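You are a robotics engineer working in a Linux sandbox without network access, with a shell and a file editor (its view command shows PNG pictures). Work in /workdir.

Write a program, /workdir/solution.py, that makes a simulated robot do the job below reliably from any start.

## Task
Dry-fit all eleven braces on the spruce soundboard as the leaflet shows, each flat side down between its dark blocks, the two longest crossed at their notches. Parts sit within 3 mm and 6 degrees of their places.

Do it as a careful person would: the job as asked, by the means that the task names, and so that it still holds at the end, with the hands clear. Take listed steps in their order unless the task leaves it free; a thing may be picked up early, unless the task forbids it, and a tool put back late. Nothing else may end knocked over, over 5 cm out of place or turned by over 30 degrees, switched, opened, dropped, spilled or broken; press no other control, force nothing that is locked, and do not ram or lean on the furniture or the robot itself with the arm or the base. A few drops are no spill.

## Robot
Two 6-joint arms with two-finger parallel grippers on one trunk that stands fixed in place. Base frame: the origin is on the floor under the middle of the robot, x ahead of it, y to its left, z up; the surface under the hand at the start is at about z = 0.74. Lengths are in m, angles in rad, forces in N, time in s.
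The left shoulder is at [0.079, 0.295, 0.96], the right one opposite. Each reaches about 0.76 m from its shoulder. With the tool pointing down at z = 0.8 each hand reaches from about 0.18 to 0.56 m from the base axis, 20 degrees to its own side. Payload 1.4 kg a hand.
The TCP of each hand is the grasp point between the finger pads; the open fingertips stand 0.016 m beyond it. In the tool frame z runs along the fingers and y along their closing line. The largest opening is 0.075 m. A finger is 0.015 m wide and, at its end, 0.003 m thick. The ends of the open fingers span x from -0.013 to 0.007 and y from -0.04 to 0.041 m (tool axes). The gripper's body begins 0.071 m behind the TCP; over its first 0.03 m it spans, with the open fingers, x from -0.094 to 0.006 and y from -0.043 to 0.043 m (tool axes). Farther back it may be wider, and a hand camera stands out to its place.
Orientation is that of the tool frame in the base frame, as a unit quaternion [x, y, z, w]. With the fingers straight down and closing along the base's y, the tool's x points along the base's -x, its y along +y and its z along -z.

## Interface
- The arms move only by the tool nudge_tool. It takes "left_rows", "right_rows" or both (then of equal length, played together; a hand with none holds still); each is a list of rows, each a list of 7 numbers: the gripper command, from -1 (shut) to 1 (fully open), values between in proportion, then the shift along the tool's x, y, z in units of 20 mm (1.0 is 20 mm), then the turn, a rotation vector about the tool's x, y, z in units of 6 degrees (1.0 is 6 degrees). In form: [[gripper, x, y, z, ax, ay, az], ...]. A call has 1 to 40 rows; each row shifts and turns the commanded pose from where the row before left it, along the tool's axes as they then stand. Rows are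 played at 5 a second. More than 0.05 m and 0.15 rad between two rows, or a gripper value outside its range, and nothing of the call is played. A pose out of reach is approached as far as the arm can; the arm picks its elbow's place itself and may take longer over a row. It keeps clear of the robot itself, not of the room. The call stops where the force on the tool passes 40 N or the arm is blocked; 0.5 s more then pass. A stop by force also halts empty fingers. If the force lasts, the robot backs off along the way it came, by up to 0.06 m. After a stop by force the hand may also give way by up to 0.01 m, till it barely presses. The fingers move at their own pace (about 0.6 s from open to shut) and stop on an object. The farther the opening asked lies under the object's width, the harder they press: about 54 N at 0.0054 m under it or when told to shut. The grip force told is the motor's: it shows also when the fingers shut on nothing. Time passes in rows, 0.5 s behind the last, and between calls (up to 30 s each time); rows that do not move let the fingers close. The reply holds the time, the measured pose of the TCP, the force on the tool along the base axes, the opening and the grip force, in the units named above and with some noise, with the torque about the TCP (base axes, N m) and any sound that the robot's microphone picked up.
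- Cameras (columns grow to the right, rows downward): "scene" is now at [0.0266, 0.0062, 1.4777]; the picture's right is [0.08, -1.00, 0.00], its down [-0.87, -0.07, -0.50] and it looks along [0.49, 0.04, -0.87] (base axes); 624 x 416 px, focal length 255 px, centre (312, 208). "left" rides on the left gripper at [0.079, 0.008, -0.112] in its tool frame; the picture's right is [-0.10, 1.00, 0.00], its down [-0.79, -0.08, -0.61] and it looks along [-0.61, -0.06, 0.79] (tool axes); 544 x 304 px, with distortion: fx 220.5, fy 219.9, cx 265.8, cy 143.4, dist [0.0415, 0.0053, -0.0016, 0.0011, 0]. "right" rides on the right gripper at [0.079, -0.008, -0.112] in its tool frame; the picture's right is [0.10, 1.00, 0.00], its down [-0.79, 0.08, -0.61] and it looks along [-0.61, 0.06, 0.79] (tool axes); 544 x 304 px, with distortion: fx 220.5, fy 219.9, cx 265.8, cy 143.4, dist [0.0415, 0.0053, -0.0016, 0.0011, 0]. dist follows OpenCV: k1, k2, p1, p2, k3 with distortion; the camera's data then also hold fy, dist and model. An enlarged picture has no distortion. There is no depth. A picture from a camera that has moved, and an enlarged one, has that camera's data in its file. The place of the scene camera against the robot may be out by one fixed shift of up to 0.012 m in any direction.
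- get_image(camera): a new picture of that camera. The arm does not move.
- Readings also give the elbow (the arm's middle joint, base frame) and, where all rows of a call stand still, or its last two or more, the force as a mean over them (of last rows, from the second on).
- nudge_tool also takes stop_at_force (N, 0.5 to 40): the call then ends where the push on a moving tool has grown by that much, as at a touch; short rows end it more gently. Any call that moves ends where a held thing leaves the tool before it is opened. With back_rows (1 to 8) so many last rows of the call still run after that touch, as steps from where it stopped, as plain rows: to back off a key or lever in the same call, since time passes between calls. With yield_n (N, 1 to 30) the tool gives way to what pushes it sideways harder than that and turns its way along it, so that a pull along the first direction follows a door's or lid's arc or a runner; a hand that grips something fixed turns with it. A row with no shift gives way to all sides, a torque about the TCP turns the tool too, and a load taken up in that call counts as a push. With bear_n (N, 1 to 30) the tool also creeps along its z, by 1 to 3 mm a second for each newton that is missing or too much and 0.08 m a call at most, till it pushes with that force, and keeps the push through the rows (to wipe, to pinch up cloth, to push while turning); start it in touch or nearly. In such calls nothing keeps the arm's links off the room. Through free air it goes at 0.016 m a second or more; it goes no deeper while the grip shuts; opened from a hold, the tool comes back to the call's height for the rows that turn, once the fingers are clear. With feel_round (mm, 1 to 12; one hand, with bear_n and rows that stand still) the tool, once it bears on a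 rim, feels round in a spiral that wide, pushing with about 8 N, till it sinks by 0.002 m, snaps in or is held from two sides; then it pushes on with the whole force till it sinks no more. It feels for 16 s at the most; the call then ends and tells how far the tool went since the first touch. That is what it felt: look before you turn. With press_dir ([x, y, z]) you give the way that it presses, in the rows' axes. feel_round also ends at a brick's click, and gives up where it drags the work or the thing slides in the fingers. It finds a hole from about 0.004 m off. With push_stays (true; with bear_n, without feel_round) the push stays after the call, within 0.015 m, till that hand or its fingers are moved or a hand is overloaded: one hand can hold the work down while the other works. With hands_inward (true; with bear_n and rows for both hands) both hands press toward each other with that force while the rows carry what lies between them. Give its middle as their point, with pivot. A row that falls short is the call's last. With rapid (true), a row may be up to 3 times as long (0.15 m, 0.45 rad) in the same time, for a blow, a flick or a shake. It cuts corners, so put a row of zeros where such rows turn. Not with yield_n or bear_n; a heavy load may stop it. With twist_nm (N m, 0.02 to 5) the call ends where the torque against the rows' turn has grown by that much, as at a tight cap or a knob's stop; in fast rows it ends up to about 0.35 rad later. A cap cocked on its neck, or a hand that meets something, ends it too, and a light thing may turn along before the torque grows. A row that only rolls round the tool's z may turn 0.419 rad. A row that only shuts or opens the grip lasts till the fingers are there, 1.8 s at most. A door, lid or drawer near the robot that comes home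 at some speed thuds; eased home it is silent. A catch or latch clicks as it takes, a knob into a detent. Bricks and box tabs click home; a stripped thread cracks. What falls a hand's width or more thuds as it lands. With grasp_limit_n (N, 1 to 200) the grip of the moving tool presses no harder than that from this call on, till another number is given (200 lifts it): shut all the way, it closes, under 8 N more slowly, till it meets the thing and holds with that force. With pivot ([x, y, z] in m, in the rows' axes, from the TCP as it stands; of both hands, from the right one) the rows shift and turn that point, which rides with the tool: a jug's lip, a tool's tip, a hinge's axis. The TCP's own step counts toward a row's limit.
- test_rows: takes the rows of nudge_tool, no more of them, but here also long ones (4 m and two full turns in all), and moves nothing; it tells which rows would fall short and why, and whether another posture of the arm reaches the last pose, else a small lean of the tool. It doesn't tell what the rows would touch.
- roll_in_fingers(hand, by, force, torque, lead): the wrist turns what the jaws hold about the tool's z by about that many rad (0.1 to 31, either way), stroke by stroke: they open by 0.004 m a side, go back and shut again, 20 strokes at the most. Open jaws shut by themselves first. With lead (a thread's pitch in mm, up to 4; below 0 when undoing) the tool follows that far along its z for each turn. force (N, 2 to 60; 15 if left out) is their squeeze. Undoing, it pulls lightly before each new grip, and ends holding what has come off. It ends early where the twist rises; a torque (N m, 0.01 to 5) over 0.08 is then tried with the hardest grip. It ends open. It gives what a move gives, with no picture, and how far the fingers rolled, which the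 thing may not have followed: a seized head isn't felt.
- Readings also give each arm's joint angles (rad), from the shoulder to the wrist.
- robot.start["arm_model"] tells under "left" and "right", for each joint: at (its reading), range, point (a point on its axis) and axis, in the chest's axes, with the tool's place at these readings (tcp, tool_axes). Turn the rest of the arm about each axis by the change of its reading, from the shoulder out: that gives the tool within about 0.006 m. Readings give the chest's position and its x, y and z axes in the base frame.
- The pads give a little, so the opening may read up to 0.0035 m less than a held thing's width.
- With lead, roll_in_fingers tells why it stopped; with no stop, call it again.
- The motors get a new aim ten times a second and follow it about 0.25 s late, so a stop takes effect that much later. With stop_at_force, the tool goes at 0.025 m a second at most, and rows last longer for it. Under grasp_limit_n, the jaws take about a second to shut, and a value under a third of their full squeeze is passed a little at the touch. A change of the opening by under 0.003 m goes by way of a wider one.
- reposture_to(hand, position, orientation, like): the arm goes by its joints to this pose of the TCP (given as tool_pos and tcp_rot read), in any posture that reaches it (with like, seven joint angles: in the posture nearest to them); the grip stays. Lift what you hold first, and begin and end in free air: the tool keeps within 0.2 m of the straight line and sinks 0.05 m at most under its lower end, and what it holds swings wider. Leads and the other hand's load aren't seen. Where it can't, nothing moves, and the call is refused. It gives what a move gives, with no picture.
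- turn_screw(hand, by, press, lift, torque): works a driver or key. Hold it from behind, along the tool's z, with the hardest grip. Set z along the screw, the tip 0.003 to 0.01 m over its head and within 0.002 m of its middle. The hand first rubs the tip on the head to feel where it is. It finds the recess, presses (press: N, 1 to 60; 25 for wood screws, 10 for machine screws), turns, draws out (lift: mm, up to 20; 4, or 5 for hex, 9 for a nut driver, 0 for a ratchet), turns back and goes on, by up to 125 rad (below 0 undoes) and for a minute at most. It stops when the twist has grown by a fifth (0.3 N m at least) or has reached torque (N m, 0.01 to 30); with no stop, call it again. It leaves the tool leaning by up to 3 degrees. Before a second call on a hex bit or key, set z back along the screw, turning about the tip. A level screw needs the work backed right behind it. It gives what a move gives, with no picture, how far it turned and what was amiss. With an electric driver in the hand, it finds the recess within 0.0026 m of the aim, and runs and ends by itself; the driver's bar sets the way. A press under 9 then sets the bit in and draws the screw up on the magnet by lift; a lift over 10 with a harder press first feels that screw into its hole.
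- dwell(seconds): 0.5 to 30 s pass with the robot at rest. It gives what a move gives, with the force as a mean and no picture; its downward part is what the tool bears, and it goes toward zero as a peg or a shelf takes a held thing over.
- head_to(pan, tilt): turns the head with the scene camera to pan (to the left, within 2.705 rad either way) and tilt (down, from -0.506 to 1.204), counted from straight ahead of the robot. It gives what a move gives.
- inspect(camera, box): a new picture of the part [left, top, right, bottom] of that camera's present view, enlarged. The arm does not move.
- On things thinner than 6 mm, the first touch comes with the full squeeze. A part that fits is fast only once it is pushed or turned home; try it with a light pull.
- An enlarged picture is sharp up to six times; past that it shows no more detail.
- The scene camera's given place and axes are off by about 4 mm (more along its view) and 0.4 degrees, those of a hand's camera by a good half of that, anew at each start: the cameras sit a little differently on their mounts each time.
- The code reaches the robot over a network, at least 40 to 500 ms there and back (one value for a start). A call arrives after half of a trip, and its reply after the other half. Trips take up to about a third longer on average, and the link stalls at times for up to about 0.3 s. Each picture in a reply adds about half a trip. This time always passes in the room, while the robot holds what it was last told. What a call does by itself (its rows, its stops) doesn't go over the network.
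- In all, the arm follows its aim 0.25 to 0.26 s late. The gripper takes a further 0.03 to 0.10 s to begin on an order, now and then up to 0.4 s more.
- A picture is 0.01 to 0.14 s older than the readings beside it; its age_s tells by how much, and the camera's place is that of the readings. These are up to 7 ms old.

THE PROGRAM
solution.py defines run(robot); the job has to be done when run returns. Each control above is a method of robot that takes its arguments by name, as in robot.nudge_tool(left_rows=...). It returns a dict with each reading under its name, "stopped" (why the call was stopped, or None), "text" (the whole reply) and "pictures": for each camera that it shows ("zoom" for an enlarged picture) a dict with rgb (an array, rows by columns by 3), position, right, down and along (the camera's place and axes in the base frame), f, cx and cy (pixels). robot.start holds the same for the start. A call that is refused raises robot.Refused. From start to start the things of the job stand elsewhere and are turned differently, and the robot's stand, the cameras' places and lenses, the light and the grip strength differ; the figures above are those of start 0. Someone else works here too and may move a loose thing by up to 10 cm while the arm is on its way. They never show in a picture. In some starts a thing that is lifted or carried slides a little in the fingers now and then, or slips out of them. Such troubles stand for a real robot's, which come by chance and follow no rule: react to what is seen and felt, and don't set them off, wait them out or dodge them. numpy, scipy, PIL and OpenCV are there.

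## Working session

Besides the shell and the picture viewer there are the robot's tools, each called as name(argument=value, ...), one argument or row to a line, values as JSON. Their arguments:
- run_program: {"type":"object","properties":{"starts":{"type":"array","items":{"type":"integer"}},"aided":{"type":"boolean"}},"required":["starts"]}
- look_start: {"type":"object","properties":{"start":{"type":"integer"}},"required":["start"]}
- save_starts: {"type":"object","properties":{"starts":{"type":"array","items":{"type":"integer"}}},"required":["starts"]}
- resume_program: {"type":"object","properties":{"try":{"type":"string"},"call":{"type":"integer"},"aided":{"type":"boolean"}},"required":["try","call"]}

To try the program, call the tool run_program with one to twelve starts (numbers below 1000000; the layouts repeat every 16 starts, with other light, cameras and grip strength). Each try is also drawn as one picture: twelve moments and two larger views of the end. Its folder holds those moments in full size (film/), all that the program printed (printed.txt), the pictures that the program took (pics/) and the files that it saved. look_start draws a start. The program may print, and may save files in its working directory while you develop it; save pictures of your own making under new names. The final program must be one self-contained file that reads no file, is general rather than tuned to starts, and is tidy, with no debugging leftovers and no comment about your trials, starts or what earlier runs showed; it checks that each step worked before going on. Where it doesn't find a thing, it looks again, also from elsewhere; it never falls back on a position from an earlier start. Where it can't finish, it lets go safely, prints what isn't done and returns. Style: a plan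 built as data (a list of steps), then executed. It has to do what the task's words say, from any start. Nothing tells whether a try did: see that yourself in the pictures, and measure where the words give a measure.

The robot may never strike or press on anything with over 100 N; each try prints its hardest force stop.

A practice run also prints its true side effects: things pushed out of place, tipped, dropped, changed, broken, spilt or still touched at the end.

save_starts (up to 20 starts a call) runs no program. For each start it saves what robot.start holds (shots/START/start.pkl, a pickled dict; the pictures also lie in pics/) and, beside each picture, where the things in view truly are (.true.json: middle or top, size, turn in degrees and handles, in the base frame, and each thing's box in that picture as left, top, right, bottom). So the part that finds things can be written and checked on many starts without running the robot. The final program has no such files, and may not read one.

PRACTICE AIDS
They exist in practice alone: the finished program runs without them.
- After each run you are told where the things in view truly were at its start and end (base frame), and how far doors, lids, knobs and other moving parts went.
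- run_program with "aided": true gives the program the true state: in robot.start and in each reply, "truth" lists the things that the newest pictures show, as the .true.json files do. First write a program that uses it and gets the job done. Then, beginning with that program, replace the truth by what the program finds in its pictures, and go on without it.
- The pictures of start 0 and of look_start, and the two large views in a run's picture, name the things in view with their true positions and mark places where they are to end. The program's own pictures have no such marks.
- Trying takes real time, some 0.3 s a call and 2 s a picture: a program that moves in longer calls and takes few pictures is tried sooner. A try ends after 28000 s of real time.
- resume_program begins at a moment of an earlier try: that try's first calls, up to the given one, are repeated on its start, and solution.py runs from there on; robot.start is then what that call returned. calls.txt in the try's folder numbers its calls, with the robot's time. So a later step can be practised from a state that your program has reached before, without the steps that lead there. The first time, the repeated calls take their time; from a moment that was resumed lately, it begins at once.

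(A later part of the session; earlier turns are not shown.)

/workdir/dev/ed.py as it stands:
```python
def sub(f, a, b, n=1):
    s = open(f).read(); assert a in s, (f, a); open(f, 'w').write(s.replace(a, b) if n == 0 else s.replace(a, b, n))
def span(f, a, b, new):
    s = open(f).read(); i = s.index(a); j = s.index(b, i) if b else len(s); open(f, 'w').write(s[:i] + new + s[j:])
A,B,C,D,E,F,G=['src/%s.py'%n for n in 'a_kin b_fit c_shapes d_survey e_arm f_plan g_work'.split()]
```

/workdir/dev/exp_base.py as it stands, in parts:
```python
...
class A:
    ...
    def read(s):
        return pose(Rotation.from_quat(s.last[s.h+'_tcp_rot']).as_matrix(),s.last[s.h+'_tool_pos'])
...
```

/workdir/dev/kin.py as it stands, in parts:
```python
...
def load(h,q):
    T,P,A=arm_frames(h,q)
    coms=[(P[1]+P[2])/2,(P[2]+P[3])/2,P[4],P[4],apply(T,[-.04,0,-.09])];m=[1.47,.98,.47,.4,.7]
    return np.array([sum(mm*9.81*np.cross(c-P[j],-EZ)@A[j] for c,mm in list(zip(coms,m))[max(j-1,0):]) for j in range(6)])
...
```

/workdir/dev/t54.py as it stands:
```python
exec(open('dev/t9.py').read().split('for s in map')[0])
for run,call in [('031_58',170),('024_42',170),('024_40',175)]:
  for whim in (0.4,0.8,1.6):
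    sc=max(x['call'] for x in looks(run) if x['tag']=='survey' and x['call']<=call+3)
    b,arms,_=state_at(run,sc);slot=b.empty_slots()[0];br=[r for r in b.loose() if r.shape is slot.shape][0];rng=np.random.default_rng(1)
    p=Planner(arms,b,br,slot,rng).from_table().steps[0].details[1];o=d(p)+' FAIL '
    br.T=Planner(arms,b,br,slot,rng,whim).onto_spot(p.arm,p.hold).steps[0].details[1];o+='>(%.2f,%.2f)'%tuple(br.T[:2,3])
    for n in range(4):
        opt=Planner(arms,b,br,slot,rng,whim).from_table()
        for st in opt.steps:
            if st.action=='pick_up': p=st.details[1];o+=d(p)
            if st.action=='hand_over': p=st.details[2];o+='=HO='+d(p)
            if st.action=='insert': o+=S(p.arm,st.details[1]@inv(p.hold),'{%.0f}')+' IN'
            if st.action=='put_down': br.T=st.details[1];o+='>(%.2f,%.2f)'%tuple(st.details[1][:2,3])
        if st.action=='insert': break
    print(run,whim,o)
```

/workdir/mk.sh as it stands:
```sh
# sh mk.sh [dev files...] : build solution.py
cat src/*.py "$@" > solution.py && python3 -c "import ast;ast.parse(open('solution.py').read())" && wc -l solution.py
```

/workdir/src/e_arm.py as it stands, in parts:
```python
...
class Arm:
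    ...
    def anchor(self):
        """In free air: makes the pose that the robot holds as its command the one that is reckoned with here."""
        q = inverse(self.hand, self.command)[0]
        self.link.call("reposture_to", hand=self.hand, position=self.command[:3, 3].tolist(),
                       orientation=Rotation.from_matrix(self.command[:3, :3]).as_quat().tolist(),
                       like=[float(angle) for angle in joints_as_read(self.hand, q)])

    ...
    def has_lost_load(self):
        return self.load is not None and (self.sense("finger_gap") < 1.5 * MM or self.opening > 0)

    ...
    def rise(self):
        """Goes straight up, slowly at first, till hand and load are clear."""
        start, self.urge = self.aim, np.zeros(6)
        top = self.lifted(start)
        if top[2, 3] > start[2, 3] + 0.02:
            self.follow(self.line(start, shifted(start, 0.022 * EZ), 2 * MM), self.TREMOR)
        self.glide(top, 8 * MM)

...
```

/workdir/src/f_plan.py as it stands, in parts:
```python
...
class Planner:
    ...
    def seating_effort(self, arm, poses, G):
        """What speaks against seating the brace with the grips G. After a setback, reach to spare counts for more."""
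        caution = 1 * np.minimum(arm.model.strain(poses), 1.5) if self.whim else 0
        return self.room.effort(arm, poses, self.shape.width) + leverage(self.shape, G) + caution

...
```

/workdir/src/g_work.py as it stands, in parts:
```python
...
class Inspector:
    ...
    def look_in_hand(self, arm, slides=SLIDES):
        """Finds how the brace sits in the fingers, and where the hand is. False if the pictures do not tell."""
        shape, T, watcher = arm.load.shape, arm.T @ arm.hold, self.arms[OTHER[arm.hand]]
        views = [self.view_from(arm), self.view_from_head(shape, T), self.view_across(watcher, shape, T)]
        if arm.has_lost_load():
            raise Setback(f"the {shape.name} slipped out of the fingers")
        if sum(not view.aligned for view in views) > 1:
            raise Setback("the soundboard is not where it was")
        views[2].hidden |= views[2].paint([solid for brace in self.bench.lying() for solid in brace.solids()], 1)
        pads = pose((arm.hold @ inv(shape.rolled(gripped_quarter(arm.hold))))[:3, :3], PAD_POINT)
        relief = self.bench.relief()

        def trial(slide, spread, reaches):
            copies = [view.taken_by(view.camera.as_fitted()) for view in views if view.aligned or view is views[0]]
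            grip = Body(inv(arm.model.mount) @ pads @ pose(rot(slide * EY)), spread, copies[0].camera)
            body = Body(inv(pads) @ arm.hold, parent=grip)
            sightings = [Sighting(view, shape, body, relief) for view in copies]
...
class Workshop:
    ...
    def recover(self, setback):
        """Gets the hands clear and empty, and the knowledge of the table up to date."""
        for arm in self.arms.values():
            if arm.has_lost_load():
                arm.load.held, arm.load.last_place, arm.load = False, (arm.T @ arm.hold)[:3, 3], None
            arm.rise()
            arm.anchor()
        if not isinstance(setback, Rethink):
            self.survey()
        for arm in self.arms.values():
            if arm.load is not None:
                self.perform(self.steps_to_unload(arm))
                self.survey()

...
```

```bash
cd /workdir && sed -i -E "s/caution = 1 \* np.minimum\(arm.model.strain\(poses\), 1.5\)/caution = arm.model.strain(poses)/; s/After a setback, reach to spare counts for more\./After a setback, the arm's strain counts twice./" src/f_plan.py && grep -n "def seating_effort" -A4 src/f_plan.py && awk 'length>120' src/*.py; python3 dev/t54.py | head -4; sh mk.sh; rm -rf runs/036_*/pics
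```

```text
238:    def seating_effort(self, arm, poses, G):
239-        """What speaks against seating the brace with the grips G. After a setback, the arm's strain counts twice."""
240-        caution = arm.model.strain(poses) if self.whim else 0
241-        return self.room.effort(arm, poses, self.shape.width) + leverage(self.shape, G) + caution
242-
031_58 0.4 R+9/14 FAIL >(0.28,0.20)L+9/0{11} IN
031_58 0.8 R+9/14 FAIL >(0.28,0.20)L-17/-27>(0.28,0.09)L+9/14 IN
031_58 1.6 R+9/14 FAIL >(0.28,0.20)L-17/-27>(0.28,0.09)L+9/14 IN
024_42 0.4 R+9/14 FAIL >(0.29,0.12)L-17/-27>(0.29,0.12)L+9/14 IN
2415 solution.py
```

run_program(
  starts=[250,266,282,241,242,243,244,246,247,249,251,252],
)

```text
start 250: the program ran to its end; ended at 1838 s after 937 calls; force stops 0; side effects: none; picture: runs/038_start250/film.png
truly, at the start (base frame, m): long cross brace middle [0.454, 0.356, 0.758], turned 11.0 degrees; thick shoulder bar middle [0.496, 0.413, 0.758], turned 11.0 degrees; short finger brace middle [0.332, 0.382, 0.756], turned 11.0 degrees; short tone bar middle [0.538, 0.542, 0.752], turned -58.0 degrees; long finger brace middle [0.426, 0.448, 0.756], turned 11.0 degrees; long finger brace middle [0.326, 0.429, 0.756], turned 11.0 degrees; short cross brace middle [0.45, -0.239, 0.758], turned 0.0 degrees; long tone bar middle [0.466, -0.195, 0.747], turned -180.0 degrees; short finger brace middle [0.319, -0.296, 0.756], turned 154.0 degrees; medium tone bar middle [0.35, -0.411, 0.747], turned -42.0 degrees; flat neck graft middle [0.53, -0.408, 0.744], turned -164.0 degrees; grey brace board middle [0.445, 0.403, 0.747], turned -79.0 degrees; black brace board middle [0.45, -0.287, 0.747], turned -90.0 degrees
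truly, at the end (base frame, m): long cross brace middle [0.429, 0.032, 0.768], turned -135.0 degrees; thick shoulder bar middle [0.455, 0.198, 0.768], turned 0.0 degrees; short finger brace middle [0.558, -0.007, 0.766], turned -135.0 degrees; short tone bar middle [0.473, -0.136, 0.766], turned 8.0 degrees; long finger brace middle [0.381, 0.033, 0.766], turned -45.0 degrees; long finger brace middle [0.529, 0.033, 0.766], turned -135.0 degrees; short cross brace middle [0.474, 0.038, 0.768], turned -45.0 degrees; long tone bar middle [0.447, -0.063, 0.767], turned -172.0 degrees; short finger brace middle [0.352, -0.007, 0.766], turned 135.0 degrees; medium tone bar middle [0.475, -0.1, 0.767], turned 8.0 degrees; flat neck graft middle [0.456, 0.238, 0.764], turned 0.0 degrees; grey brace board middle [0.445, 0.403, 0.747], turned -79.0 degrees; black brace board middle [0.45, -0.287, 0.747], turned -90.0 degrees
setback: the short cross brace needs a new grip
setback: stopped in row 16 (left hand): the held thing left the tool; the commanded pose is now the measured one
setback: the short cross brace slipped out of the fingers
setback: the chosen grip on the short tone bar does not fit
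All eleven braces sit between their blocks.

start 266: the program ran to its end; ended at 1779 s after 925 calls; force stops 0; side effects: none; picture: runs/038_start266/film.png
truly, at the start (base frame, m): long cross brace middle [0.453, 0.356, 0.758], turned 11.0 degrees; thick shoulder bar middle [0.495, 0.413, 0.758], turned 11.0 degrees; short finger brace middle [0.331, 0.382, 0.756], turned 11.0 degrees; short tone bar middle [0.538, 0.542, 0.752], turned -58.0 degrees; long finger brace middle [0.426, 0.449, 0.756], turned 11.0 degrees; long finger brace middle [0.325, 0.429, 0.756], turned 11.0 degrees; short cross brace middle [0.45, -0.239, 0.758], turned 0.0 degrees; long tone bar middle [0.466, -0.195, 0.747], turned -180.0 degrees; short finger brace middle [0.319, -0.296, 0.756], turned 154.0 degrees; medium tone bar middle [0.351, -0.411, 0.747], turned -42.0 degrees; flat neck graft middle [0.53, -0.408, 0.744], turned -164.0 degrees; spruce soundboard middle [0.455, 0.05, 0.752], turned -90.0 degrees; grey brace board middle [0.444, 0.403, 0.747], turned -79.0 degrees; black brace board middle [0.45, -0.287, 0.747], turned -90.0 degrees
truly, at the end (base frame, m): long cross brace middle [0.43, 0.032, 0.768], turned -135.0 degrees; thick shoulder bar middle [0.455, 0.198, 0.768], turned 0.0 degrees; short finger brace middle [0.558, -0.007, 0.766], turned -135.0 degrees; short tone bar middle [0.474, -0.136, 0.766], turned 8.0 degrees; long finger brace middle [0.38, 0.033, 0.766], turned -45.0 degrees; long finger brace middle [0.529, 0.033, 0.766], turned -135.0 degrees; short cross brace middle [0.474, 0.039, 0.768], turned -45.0 degrees; long tone bar middle [0.448, -0.063, 0.767], turned -172.0 degrees; short finger brace middle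 [0.351, -0.007, 0.766], turned 135.0 degrees; medium tone bar middle [0.476, -0.1, 0.767], turned 8.0 degrees; flat neck graft middle [0.456, 0.238, 0.764], turned 0.0 degrees; grey brace board middle [0.444, 0.403, 0.747], turned -79.0 degrees; black brace board middle [0.45, -0.287, 0.747], turned -90.0 degrees
setback: the short cross brace needs a new grip
setback: stopped in row 26 (left hand): the held thing left the tool; the commanded pose is now the measured one
setback: no clear way for the left arm
All eleven braces sit between their blocks.

start 282: the program ran to its end; ended at 1633 s after 887 calls; force stops 0; side effects: none; picture: runs/038_start282/film.png
truly, at the start (base frame, m): long cross brace middle [0.454, 0.356, 0.758], turned 11.0 degrees; thick shoulder bar middle [0.496, 0.413, 0.758], turned 11.0 degrees; short finger brace middle [0.332, 0.382, 0.756], turned 11.0 degrees; short tone bar middle [0.538, 0.542, 0.752], turned -58.0 degrees; long finger brace middle [0.426, 0.448, 0.756], turned 11.0 degrees; long finger brace middle [0.326, 0.429, 0.756], turned 11.0 degrees; short cross brace middle [0.45, -0.239, 0.758], turned 0.0 degrees; long tone bar middle [0.466, -0.195, 0.747], turned -180.0 degrees; short finger brace middle [0.319, -0.296, 0.756], turned 154.0 degrees; medium tone bar middle [0.35, -0.411, 0.747], turned -42.0 degrees; flat neck graft middle [0.53, -0.408, 0.744], turned -164.0 degrees; spruce soundboard middle [0.455, 0.05, 0.752], turned -90.0 degrees; grey brace board middle [0.445, 0.403, 0.747], turned -79.0 degrees; black brace board middle [0.45, -0.287, 0.747], turned -90.0 degrees
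truly, at the end (base frame, m): long cross brace middle [0.429, 0.032, 0.768], turned -135.0 degrees; thick shoulder bar middle [0.455, 0.198, 0.768], turned 0.0 degrees; short finger brace middle [0.559, -0.007, 0.766], turned -135.0 degrees; short tone bar middle [0.473, -0.136, 0.766], turned 8.0 degrees; long finger brace middle [0.38, 0.034, 0.766], turned -45.0 degrees; long finger brace middle [0.529, 0.033, 0.766], turned -135.0 degrees; short cross brace middle [0.474, 0.039, 0.768], turned -45.0 degrees; long tone bar middle [0.448, -0.063, 0.767], turned -172.0 degrees; short finger brace middle [0.351, -0.007, 0.766], turned 135.0 degrees; medium tone bar middle [0.475, -0.1, 0.767], turned 8.0 degrees; flat neck graft middle [0.456, 0.238, 0.764], turned 0.0 degrees; grey brace board middle [0.445, 0.403, 0.747], turned -79.0 degrees; black brace board middle [0.45, -0.287, 0.747], turned -90.0 degrees
setback: the short cross brace needs a new grip
setback: the flat neck graft does not lie where it was
All eleven braces sit between their blocks.

start 241: the program ran to its end; ended at 1526 s after 794 calls; force stops 0; side effects: none; picture: runs/038_start241/film.png
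truly, at the start (base frame, m): long cross brace middle [0.456, 0.33, 0.758], turned 4.0 degrees; thick shoulder bar middle [0.504, 0.382, 0.758], turned 4.0 degrees; short finger brace middle [0.338, 0.369, 0.756], turned 4.0 degrees; short tone bar middle [0.479, 0.482, 0.752], turned 151.0 degrees; long finger brace middle [0.439, 0.425, 0.756], turned 4.0 degrees; long finger brace middle [0.333, 0.437, 0.756], turned 72.0 degrees; short cross brace middle [0.439, -0.219, 0.758], turned 0.0 degrees; long tone bar middle [0.435, -0.429, 0.747], turned -29.0 degrees; short finger brace middle [0.394, -0.274, 0.756], turned 76.0 degrees; medium tone bar middle [0.495, -0.317, 0.757], turned -24.0 degrees; flat neck graft middle [0.317, -0.351, 0.753], turned 84.0 degrees; spruce soundboard middle [0.455, 0.05, 0.752], turned -90.0 degrees; black brace board middle [0.439, -0.267, 0.747], turned -90.0 degrees; grey brace board middle [0.452, 0.378, 0.747], turned -86.0 degrees
truly, at the end (base frame, m): long cross brace middle [0.429, 0.032, 0.768], turned -135.0 degrees; thick shoulder bar middle [0.455, 0.198, 0.768], turned 0.0 degrees; short finger brace middle [0.352, -0.007, 0.766], turned -45.0 degrees; short tone bar middle [0.473, -0.136, 0.766], turned -172.0 degrees; long finger brace middle [0.38, 0.034, 0.766], turned -45.0 degrees; long finger brace middle [0.529, 0.033, 0.766], turned -135.0 degrees; short cross brace middle [0.474, 0.038, 0.768], turned -45.0 degrees; long tone bar middle [0.448, -0.063, 0.767], turned 8.0 degrees; short finger brace middle [0.558, -0.007, 0.766], turned 45.0 degrees; medium tone bar middle [0.475, -0.1, 0.767], turned 8.0 degrees; flat neck graft middle [0.455, 0.238, 0.764], turned -180.0 degrees; grey brace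 board middle [0.452, 0.378, 0.747], turned -86.0 degrees; black brace board middle [0.439, -0.267, 0.747], turned -90.0 degrees
setback: the short tone bar lies otherwise than it seemed
All eleven braces sit between their blocks.

start 242: the program ran to its end; ended at 1674 s after 809 calls; force stops 0; side effects: none; picture: runs/038_start242/film.png
truly, at the start (base frame, m): long cross brace middle [0.454, 0.246, 0.758], turned -5.0 degrees; thick shoulder bar middle [0.396, 0.384, 0.748], turned -7.0 degrees; short finger brace middle [0.344, 0.304, 0.756], turned -5.0 degrees; short tone bar middle [0.579, 0.332, 0.756], turned -8.0 degrees; long finger brace middle [0.453, 0.343, 0.756], turned -5.0 degrees; long finger brace middle [0.351, 0.352, 0.756], turned -5.0 degrees; short cross brace middle [0.499, -0.331, 0.758], turned -1.0 degrees; long tone bar middle [0.386, -0.534, 0.747], turned -132.0 degrees; short finger brace middle [0.393, -0.377, 0.756], turned -1.0 degrees; medium tone bar middle [0.568, -0.504, 0.747], turned 7.0 degrees; flat neck graft middle [0.519, -0.408, 0.754], turned 164.0 degrees; spruce soundboard middle [0.455, -0.05, 0.752], turned -90.0 degrees; black brace board middle [0.498, -0.379, 0.747], turned -91.0 degrees; grey brace board middle [0.459, 0.294, 0.747], turned -95.0 degrees
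truly, at the end (base frame, m): long cross brace middle [0.43, -0.068, 0.768], turned -135.0 degrees; thick shoulder bar middle [0.454, 0.098, 0.768], turned 0.0 degrees; short finger brace middle [0.35, -0.106, 0.766], turned -45.0 degrees; short tone bar middle [0.474, -0.236, 0.766], turned -172.0 degrees; long finger brace middle [0.381, -0.066, 0.766], turned -45.0 degrees; long finger brace middle [0.529, -0.067, 0.766], turned -135.0 degrees; short cross brace middle [0.474, -0.062, 0.768], turned -45.0 degrees; long tone bar middle [0.447, -0.163, 0.767], turned -172.0 degrees; short finger brace middle [0.558, -0.107, 0.766], turned 45.0 degrees; medium tone bar middle [0.475, -0.2, 0.767], turned 8.0 degrees; flat neck graft middle [0.455, 0.138, 0.764], turned -180.0 degrees; black brace board middle [0.498, -0.379, 0.747], turned -91.0 degrees; grey brace board middle [0.459, 0.294, 0.747], turned -95.0 degrees
All eleven braces sit between their blocks.

start 243: the program ran to its end; ended at 2161 s after 1100 calls; force stops 0; side effects: none; picture: runs/038_start243/film.png
truly, at the start (base frame, m): long cross brace middle [0.546, 0.32, 0.758], turned 1.0 degrees; thick shoulder bar middle [0.664, 0.508, 0.748], turned -168.0 degrees; short finger brace middle [0.453, 0.358, 0.756], turned -118.0 degrees; short tone bar middle [0.406, 0.569, 0.746], turned -135.0 degrees; long finger brace middle [0.534, 0.416, 0.756], turned 1.0 degrees; long finger brace middle [0.432, 0.414, 0.756], turned 1.0 degrees; short cross brace middle [0.55, -0.239, 0.758], turned 0.0 degrees; long tone bar middle [0.55, -0.192, 0.747], turned 0.0 degrees; short finger brace middle [0.445, -0.287, 0.756], turned 0.0 degrees; medium tone bar middle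 [0.601, -0.432, 0.747], turned 42.0 degrees; flat neck graft middle [0.45, -0.428, 0.744], turned 80.0 degrees; grey brace board middle [0.545, 0.368, 0.747], turned -89.0 degrees; black brace board middle [0.55, -0.287, 0.747], turned -90.0 degrees
truly, at the end (base frame, m): long cross brace middle [0.529, 0.032, 0.768], turned -135.0 degrees; thick shoulder bar middle [0.554, 0.198, 0.768], turned -180.0 degrees; short finger brace middle [0.451, -0.006, 0.766], turned 135.0 degrees; short tone bar middle [0.573, -0.137, 0.766], turned 8.0 degrees; long finger brace middle [0.479, 0.034, 0.766], turned -45.0 degrees; long finger brace middle [0.629, 0.033, 0.766], turned -135.0 degrees; short cross brace middle [0.574, 0.038, 0.768], turned -45.0 degrees; long tone bar middle [0.546, -0.063, 0.767], turned 8.0 degrees; short finger brace middle [0.658, -0.007, 0.766], turned 45.0 degrees; medium tone bar middle [0.574, -0.1, 0.767], turned 8.0 degrees; flat neck graft middle [0.555, 0.238, 0.764], turned -180.0 degrees; grey brace board middle [0.545, 0.368, 0.747], turned -89.0 degrees
setback: the short finger brace needs a new grip
All eleven braces sit between their blocks.

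start 244: the program ran to its end; ended at 1671 s after 888 calls; force stops 0; side effects: none; picture: runs/038_start244/film.png
truly, at the start (base frame, m): long cross brace middle [0.44, 0.281, 0.758], turned -4.0 degrees; thick shoulder bar middle [0.495, 0.325, 0.758], turned -4.0 degrees; short finger brace middle [0.342, 0.321, 0.756], turned 163.0 degrees; short tone bar middle [0.281, 0.428, 0.746], turned 68.0 degrees; long finger brace middle [0.437, 0.378, 0.756], turned -4.0 degrees; long finger brace middle [0.34, 0.399, 0.756], turned 97.0 degrees; short cross brace middle [0.45, -0.289, 0.758], turned 0.0 degrees; long tone bar middle [0.512, -0.337, 0.757], turned 0.0 degrees; short finger brace middle [0.383, -0.327, 0.756], turned -150.0 degrees; medium tone bar middle [0.585, -0.432, 0.755], turned -73.0 degrees; flat neck graft middle [0.354, -0.446, 0.744], turned -177.0 degrees; spruce soundboard middle [0.455, 0.0, 0.752], turned -90.0 degrees; grey brace board middle [0.443, 0.329, 0.747], turned -94.0 degrees; black brace board middle [0.45, -0.337, 0.747], turned -90.0 degrees
truly, at the end (base frame, m): long cross brace middle [0.43, -0.018, 0.768], turned -135.0 degrees; thick shoulder bar middle [0.456, 0.148, 0.768], turned 0.0 degrees; short finger brace middle [0.352, -0.056, 0.766], turned 135.0 degrees; short tone bar middle [0.474, -0.186, 0.766], turned -172.0 degrees; long finger brace middle [0.38, -0.017, 0.766], turned -45.0 degrees; long finger brace middle [0.529, -0.017, 0.766], turned 45.0 degrees; short cross brace middle [0.474, -0.012, 0.768], turned -45.0 degrees; long tone bar middle [0.448, -0.113, 0.767], turned 8.0 degrees; short finger brace middle [0.558, -0.057, 0.766], turned -135.0 degrees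; medium tone bar middle [0.475, -0.15, 0.767], turned 8.0 degrees; flat neck graft middle [0.456, 0.188, 0.764], turned 0.0 degrees; grey brace board middle [0.443, 0.329, 0.747], turned -94.0 degrees; black brace board middle [0.45, -0.337, 0.747], turned -90.0 degrees
All eleven braces sit between their blocks.

start 246: the program ran to its end; ended at 1670 s after 832 calls; force stops 0; side effects: none; picture: runs/038_start246/film.png
truly, at the start (base frame, m): long cross brace middle [0.453, 0.378, 0.758], turned 0.0 degrees; thick shoulder bar middle [0.487, 0.575, 0.748], turned 3.0 degrees; short finger brace middle [0.338, 0.426, 0.756], turned 0.0 degrees; short tone bar middle [0.55, 0.491, 0.756], turned 112.0 degrees; long finger brace middle [0.434, 0.455, 0.756], turned -175.0 degrees; long finger brace middle [0.341, 0.474, 0.756], turned 0.0 degrees; short cross brace middle [0.473, -0.177, 0.758], turned 4.0 degrees; long tone bar middle [0.538, -0.221, 0.757], turned 4.0 degrees; short finger brace middle [0.371, -0.232, 0.756], turned 4.0 degrees; medium tone bar middle [0.347, -0.328, 0.754], turned -131.0 degrees; flat neck graft middle [0.454, -0.349, 0.75], turned 96.0 degrees; spruce soundboard middle [0.455, 0.1, 0.752], turned -90.0 degrees; black brace board middle [0.476, -0.225, 0.747], turned -86.0 degrees; grey brace board middle [0.453, 0.426, 0.747], turned -90.0 degrees; blue patch lead middle [0.588, -0.65, 0.743]
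truly, at the end (base frame, m): long cross brace middle [0.429, 0.082, 0.768], turned -135.0 degrees; thick shoulder bar middle [0.455, 0.248, 0.768], turned 0.0 degrees; short finger brace middle [0.35, 0.044, 0.766], turned -45.0 degrees; short tone bar middle [0.473, -0.086, 0.766], turned -172.0 degrees; long finger brace middle [0.529, 0.084, 0.766], turned -135.0 degrees; long finger brace middle [0.38, 0.083, 0.766], turned -45.0 degrees; short cross brace middle [0.474, 0.088, 0.768], turned -45.0 degrees; long tone bar middle [0.447, -0.013, 0.767], turned 8.0 degrees; short finger brace middle [0.559, 0.044, 0.766], turned 45.0 degrees; medium tone bar middle [0.474, -0.05, 0.767], turned -172.0 degrees; flat neck graft middle [0.455, 0.288, 0.764], turned 0.0 degrees; grey brace board middle [0.453, 0.426, 0.747], turned -90.0 degrees
setback: stopped in row 7 (right hand): the held thing left the tool; the commanded pose is now the measured one
All eleven braces sit between their blocks.

start 247: the program ran to its end; ended at 2087 s after 1027 calls; force stops 0; side effects: none; picture: runs/038_start247/film.png
truly, at the start (base frame, m): long cross brace middle [0.5, 0.342, 0.758], turned 10.0 degrees; thick shoulder bar middle [0.543, 0.399, 0.758], turned 10.0 degrees; short finger brace middle [0.378, 0.37, 0.756], turned 10.0 degrees; short tone bar middle [0.647, 0.491, 0.746], turned -57.0 degrees; long finger brace middle [0.488, 0.415, 0.753], turned 22.0 degrees; long finger brace middle [0.373, 0.418, 0.756], turned 10.0 degrees; short cross brace middle [0.483, -0.225, 0.758], turned -3.0 degrees; long tone bar middle [0.542, -0.276, 0.757], turned -3.0 degrees; short finger brace middle [0.375, -0.268, 0.756], turned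 -3.0 degrees; medium tone bar middle [0.391, -0.419, 0.747], turned 137.0 degrees; flat neck graft middle [0.556, -0.444, 0.744], turned 63.0 degrees; spruce soundboard middle [0.505, 0.05, 0.752], turned -90.0 degrees; black brace board middle [0.48, -0.273, 0.747], turned -93.0 degrees; grey brace board middle [0.492, 0.39, 0.747], turned -80.0 degrees
truly, at the end (base frame, m): long cross brace middle [0.48, 0.032, 0.768], turned -135.0 degrees; thick shoulder bar middle [0.504, 0.198, 0.768], turned 0.0 degrees; short finger brace middle [0.401, -0.007, 0.766], turned -45.0 degrees; short tone bar middle [0.524, -0.136, 0.766], turned -172.0 degrees; long finger brace middle [0.43, 0.035, 0.766], turned -45.0 degrees; long finger brace middle [0.579, 0.034, 0.766], turned -135.0 degrees; short cross brace middle [0.524, 0.039, 0.768], turned -45.0 degrees; long tone bar middle [0.496, -0.063, 0.767], turned 8.0 degrees; short finger brace middle [0.608, -0.007, 0.766], turned 45.0 degrees; medium tone bar middle [0.524, -0.1, 0.767], turned -172.0 degrees; flat neck graft middle [0.505, 0.238, 0.764], turned -180.0 degrees; grey brace board middle [0.491, 0.389, 0.747], turned -80.0 degrees
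setback: the chosen grip on the flat neck graft does not fit
setback: stopped in row 3 (right hand): the held thing left the tool; the commanded pose is now the measured one
setback: something holds up the left hand
setback: the short tone bar lies otherwise than it seemed
All eleven braces sit between their blocks.

start 249: the program ran to its end; ended at 1765 s after 813 calls; force stops 0; side effects: none; picture: runs/038_start249/film.png
truly, at the start (base frame, m): long cross brace middle [0.4, 0.239, 0.758], turned 0.0 degrees; thick shoulder bar middle [0.499, 0.382, 0.757], turned -94.0 degrees; short finger brace middle [0.285, 0.287, 0.756], turned 0.0 degrees; short tone bar middle [0.353, 0.444, 0.746], turned -144.0 degrees; long finger brace middle [0.39, 0.335, 0.756], turned 0.0 degrees; long finger brace middle [0.288, 0.335, 0.756], turned 0.0 degrees; short cross brace middle [0.417, -0.319, 0.758], turned 1.0 degrees; long tone bar middle [0.57, -0.432, 0.757], turned 159.0 degrees; short finger brace middle [0.312, -0.368, 0.756], turned 1.0 degrees; medium tone bar middle [0.496, -0.532, 0.747], turned -158.0 degrees; flat neck graft middle [0.272, -0.454, 0.753], turned 48.0 degrees; black brace board middle [0.417, -0.367, 0.747], turned -89.0 degrees; spruce soundboard middle [0.405, -0.05, 0.752], turned -90.0 degrees; grey brace board middle [0.4, 0.287, 0.747], turned -90.0 degrees
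truly, at the end (base frame, m): long cross brace middle [0.38, -0.068, 0.768], turned -135.0 degrees; thick shoulder bar middle [0.405, 0.098, 0.768], turned 180.0 degrees; short finger brace middle [0.3, -0.106, 0.766], turned -45.0 degrees; short tone bar middle [0.425, -0.236, 0.766], turned 8.0 degrees; long finger brace middle [0.331, -0.067, 0.766], turned -45.0 degrees; long finger brace middle [0.48, -0.066, 0.766], turned -135.0 degrees; short cross brace middle [0.424, -0.062, 0.768], turned -45.0 degrees; long tone bar middle [0.396, -0.164, 0.767], turned -172.0 degrees; short finger brace middle [0.509, -0.106, 0.766], turned 45.0 degrees; medium tone bar middle [0.426, -0.199, 0.767], turned -172.0 degrees; flat neck graft middle [0.404, 0.138, 0.764], turned 180.0 degrees; black brace board middle [0.417, -0.367, 0.747], turned -89.0 degrees; grey brace board middle [0.4, 0.287, 0.747], turned -90.0 degrees
All eleven braces sit between their blocks.

start 251: the program ran to its end; ended at 2095 s after 1074 calls; force stops 0; side effects: none; picture: runs/038_start251/film.png
truly, at the start (base frame, m): long cross brace middle [0.495, 0.175, 0.758], turned -1.0 degrees; thick shoulder bar middle [0.478, 0.378, 0.748], turned -168.0 degrees; short finger brace middle [0.381, 0.225, 0.756], turned -1.0 degrees; short tone bar middle [0.432, 0.319, 0.746], turned -10.0 degrees; long finger brace middle [0.487, 0.271, 0.756], turned -1.0 degrees; long finger brace middle [0.385, 0.273, 0.756], turned -1.0 degrees; short cross brace middle [0.485, -0.38, 0.758], turned -169.0 degrees; long tone bar middle [0.685, -0.441, 0.747], turned -89.0 degrees; short finger brace middle [0.372, -0.437, 0.756], turned -6.0 degrees; medium tone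 bar middle [0.547, -0.546, 0.753], turned 48.0 degrees; flat neck graft middle [0.429, -0.635, 0.744], turned -73.0 degrees; grey brace board middle [0.496, 0.223, 0.747], turned -91.0 degrees; black brace board middle [0.5, -0.437, 0.747], turned -90.0 degrees
truly, at the end (base frame, m): long cross brace middle [0.479, -0.118, 0.768], turned -135.0 degrees; thick shoulder bar middle [0.505, 0.048, 0.768], turned 180.0 degrees; short finger brace middle [0.4, -0.155, 0.766], turned -46.0 degrees; short tone bar middle [0.524, -0.286, 0.766], turned -172.0 degrees; long finger brace middle [0.43, -0.116, 0.766], turned 135.0 degrees; long finger brace middle [0.58, -0.117, 0.766], turned -135.0 degrees; short cross brace middle [0.524, -0.111, 0.768], turned -45.0 degrees; long tone bar middle [0.497, -0.213, 0.767], turned 8.0 degrees; short finger brace middle [0.608, -0.156, 0.766], turned 45.0 degrees; medium tone bar middle [0.526, -0.25, 0.767], turned -172.0 degrees; flat neck graft middle [0.504, 0.088, 0.764], turned 0.0 degrees; black brace board middle [0.5, -0.438, 0.747], turned -90.0 degrees
setback: the chosen grip on the medium tone bar does not fit
setback: the short tone bar does not lie where it was
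setback: the long finger brace needs a new grip
All eleven braces sit between their blocks.

start 252: the program ran to its end; ended at 2189 s after 961 calls; force stops 0; side effects: none; picture: runs/038_start252/film.png
truly, at the start (base frame, m): long cross brace middle [0.486, 0.238, 0.758], turned 0.0 degrees; thick shoulder bar middle [0.378, 0.201, 0.746], turned 0.0 degrees; short finger brace middle [0.371, 0.285, 0.756], turned 0.0 degrees; short tone bar middle [0.39, 0.395, 0.746], turned -18.0 degrees; long finger brace middle [0.476, 0.334, 0.756], turned 0.0 degrees; long finger brace middle [0.374, 0.333, 0.756], turned 0.0 degrees; short cross brace middle [0.531, -0.358, 0.758], turned -5.0 degrees; long tone bar middle [0.588, -0.412, 0.757], turned -5.0 degrees; short finger brace middle [0.422, -0.396, 0.756], turned -5.0 degrees; medium tone bar middle [0.367, -0.487, 0.743], turned 135.0 degrees; flat neck graft middle [0.399, -0.305, 0.744], turned -179.0 degrees; spruce soundboard middle [0.505, -0.05, 0.752], turned -90.0 degrees; grey brace board middle [0.486, 0.286, 0.747], turned -90.0 degrees; black brace board middle [0.526, -0.406, 0.747], turned -95.0 degrees
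truly, at the end (base frame, m): long cross brace middle [0.48, -0.068, 0.768], turned -135.0 degrees; thick shoulder bar middle [0.504, 0.098, 0.768], turned 180.0 degrees; short finger brace middle [0.401, -0.106, 0.766], turned -45.0 degrees; short tone bar middle [0.525, -0.236, 0.766], turned -172.0 degrees; long finger brace middle [0.429, -0.066, 0.766], turned -45.0 degrees; long finger brace middle [0.579, -0.067, 0.766], turned -135.0 degrees; short cross brace middle [0.524, -0.062, 0.768], turned -45.0 degrees; long tone bar middle [0.496, -0.163, 0.767], turned 8.0 degrees; short finger brace middle [0.608, -0.107, 0.766], turned 45.0 degrees; medium tone bar middle [0.524, -0.2, 0.767], turned -172.0 degrees; flat neck graft middle [0.505, 0.138, 0.764], turned 0.0 degrees; black brace board middle [0.526, -0.406, 0.747], turned -95.0 degrees
All eleven braces sit between their blocks.
```

```bash
cd /workdir && cp solution.py /tmp/solution_038.py && cp -r src /tmp/src_038 && grep -n "last_place" src/*.py | cut -c1-150 && python3 - <<'EOF'
for s in (250,266):
    L=[l.split() for l in open(f'runs/038_start{s}/calls.txt')]
    L=[l for l in L if len(l)>=4 and l[0].isdigit()];n=[l[3] for l in L]
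    for i in range(10,len(n)-3):
        if n[i]=='reposture_to' and n[i+2]=='reposture_to' and n[i+1]=='nudge_tool': print(s,L[i][0],' '.join(l[1]+l[3][0] for l in L[i-5:i+6]))
EOF
```

```text
src/d_survey.py:101:        self.last_place = None
src/d_survey.py:355:            brace.last_place = brace.T[:3, 3]
src/g_work.py:139:            brace.T, brace.last_place = None, footing[:3, 3]
src/g_work.py:218:                arm.load.held, arm.load.last_place, arm.load = False, (arm.T @ arm.hold)[:3, 3], None
src/g_work.py:275:        if brace.last_place is not None:
src/g_work.py:276:            near = brace.last_place[:2] + self.random.normal(size=(6, 2)) * np.linspace(0, 0.08, 6)[:, None]
250 189 384.4d 384.6i 384.9i 386.1d 387.2n 388.0r 388.9n 389.8r 399.2n 403.5n 403.6i
250 235 483.8n 492.5n 496.2n 499.3n 500.1n 501.0r 501.9n 502.8r 511.6n 512.4n 513.3r
250 257 527.0i 527.3i 527.6i 528.8d 529.8n 530.6r 531.5n 532.4r 540.8n 541.7r 541.8i
250 259 527.6i 528.8d 529.8n 530.6r 531.5n 532.4r 540.8n 541.7r 541.8i 542.1i 542.3i
250 617 1216.8n 1219.9d 1220.1i 1221.3d 1222.6n 1223.5r 1224.4n 1225.2r 1227.7i 1236.6n 1236.8i
266 189 380.3d 380.4i 380.7i 381.9d 382.9n 383.7r 384.5n 385.4r 394.8n 399.0n 399.1i
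266 238 480.3n 489.0n 494.6n 497.5n 498.3n 499.1r 500.0n 500.8r 509.6n 512.5n 513.3r
266 253 514.1i 514.3i 514.5i 514.7i 528.0n 528.8r 529.6n 530.5r 530.6i 530.8i 531.0i
```

```bash
cd /workdir && cat > solution.py <<'EOF'
def show(r):
    print(r['time'], (r.get('stopped') or '')[:60], r['left_finger_gap'], r['left_grasp_force'])
def run(robot):
    show(robot.start)
    show(robot.nudge_tool(left_rows=[[-1, 0, 0, 0, 0, 0, 0]]))
    for _ in range(3):
        show(robot.dwell(seconds=0.7))
EOF
```

```text
(no output)
```

resume_program(
  try="038_start250",
  call=233,
)

```text
start 250: the program ran to its end; ended at 504 s after 4 calls; force stops 0; side effects: none; picture: runs/039_start250/film.png
truly, at the start (base frame, m): long cross brace middle [0.454, 0.356, 0.758], turned 11.0 degrees; thick shoulder bar middle [0.496, 0.413, 0.758], turned 11.0 degrees; short finger brace middle [0.332, 0.382, 0.756], turned 11.0 degrees; short tone bar middle [0.538, 0.542, 0.752], turned -58.0 degrees; long finger brace middle [0.426, 0.448, 0.756], turned 11.0 degrees; long finger brace middle [0.326, 0.429, 0.756], turned 11.0 degrees; short cross brace middle [0.45, -0.239, 0.758], turned 0.0 degrees; long tone bar middle [0.466, -0.195, 0.747], turned -180.0 degrees; short finger brace middle [0.319, -0.296, 0.756], turned 154.0 degrees; medium tone bar middle [0.35, -0.411, 0.747], turned -42.0 degrees; flat neck graft middle [0.53, -0.408, 0.744], turned -164.0 degrees; grey brace board middle [0.445, 0.403, 0.747], turned -79.0 degrees; black brace board middle [0.45, -0.287, 0.747], turned -90.0 degrees
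truly, at the end (base frame, m): long cross brace middle [0.429, 0.033, 0.768], turned -135.0 degrees; thick shoulder bar middle [0.496, 0.413, 0.758], turned 11.0 degrees; short finger brace middle [0.332, 0.382, 0.756], turned 11.0 degrees; short tone bar middle [0.538, 0.542, 0.752], turned -58.0 degrees; long finger brace middle [0.426, 0.448, 0.756], turned 11.0 degrees; long finger brace middle [0.326, 0.429, 0.756], turned 11.0 degrees; short cross brace middle [0.306, 0.138, 0.744], turned -93.0 degrees; long tone bar middle [0.466, -0.195, 0.747], turned -180.0 degrees; short finger brace middle [0.319, -0.296, 0.756], turned 154.0 degrees; medium tone bar middle [0.35, -0.411, 0.747], turned -42.0 degrees; flat neck graft middle [0.53, -0.408, 0.744], turned -164.0 degrees; spruce soundboard middle [0.455, 0.05, 0.752], turned -90.0 degrees; grey brace board middle [0.445, 0.403, 0.747], turned -79.0 degrees; black brace board middle [0.45, -0.287, 0.747], turned -90.0 degrees
499.3  0.0 40.5
500.1  0.0 40.6
501.5  0.0 40.3
502.9  0.0 39.4
504.3  0.0 40.2
```

```bash
cd /workdir && cp /tmp/solution_038.py solution.py && wc -l solution.py
```

```text
2415 solution.py
```

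```bash
cd /workdir && python3 - <<'EOF'
exec(open('dev/ed.py').read())
sub(G, '''            if arm.has_lost_load():
                arm.load.held, arm.load.last_place, arm.load = False, (arm.T @ arm.hold)[:3, 3], None
            arm.rise()
            arm.anchor()
''', '''            arm.rise()
            arm.anchor()
            if arm.has_lost_load():
                arm.load.held, arm.load.last_place, arm.load = False, (arm.T @ arm.hold)[:3, 3], None
''')
EOF
sh mk.sh; diff /tmp/solution_038.py solution.py; grep -n "pickle\|open(\|truth\|DEV" solution.py; rm -rf runs/038_*/pics
```

```text
2415 solution.py
2102,2103d2101
<             if arm.has_lost_load():
<                 arm.load.held, arm.load.last_place, arm.load = False, (arm.T @ arm.hold)[:3, 3], None
2105a2104,2105
>             if arm.has_lost_load():
>                 arm.load.held, arm.load.last_place, arm.load = False, (arm.T @ arm.hold)[:3, 3], None
```

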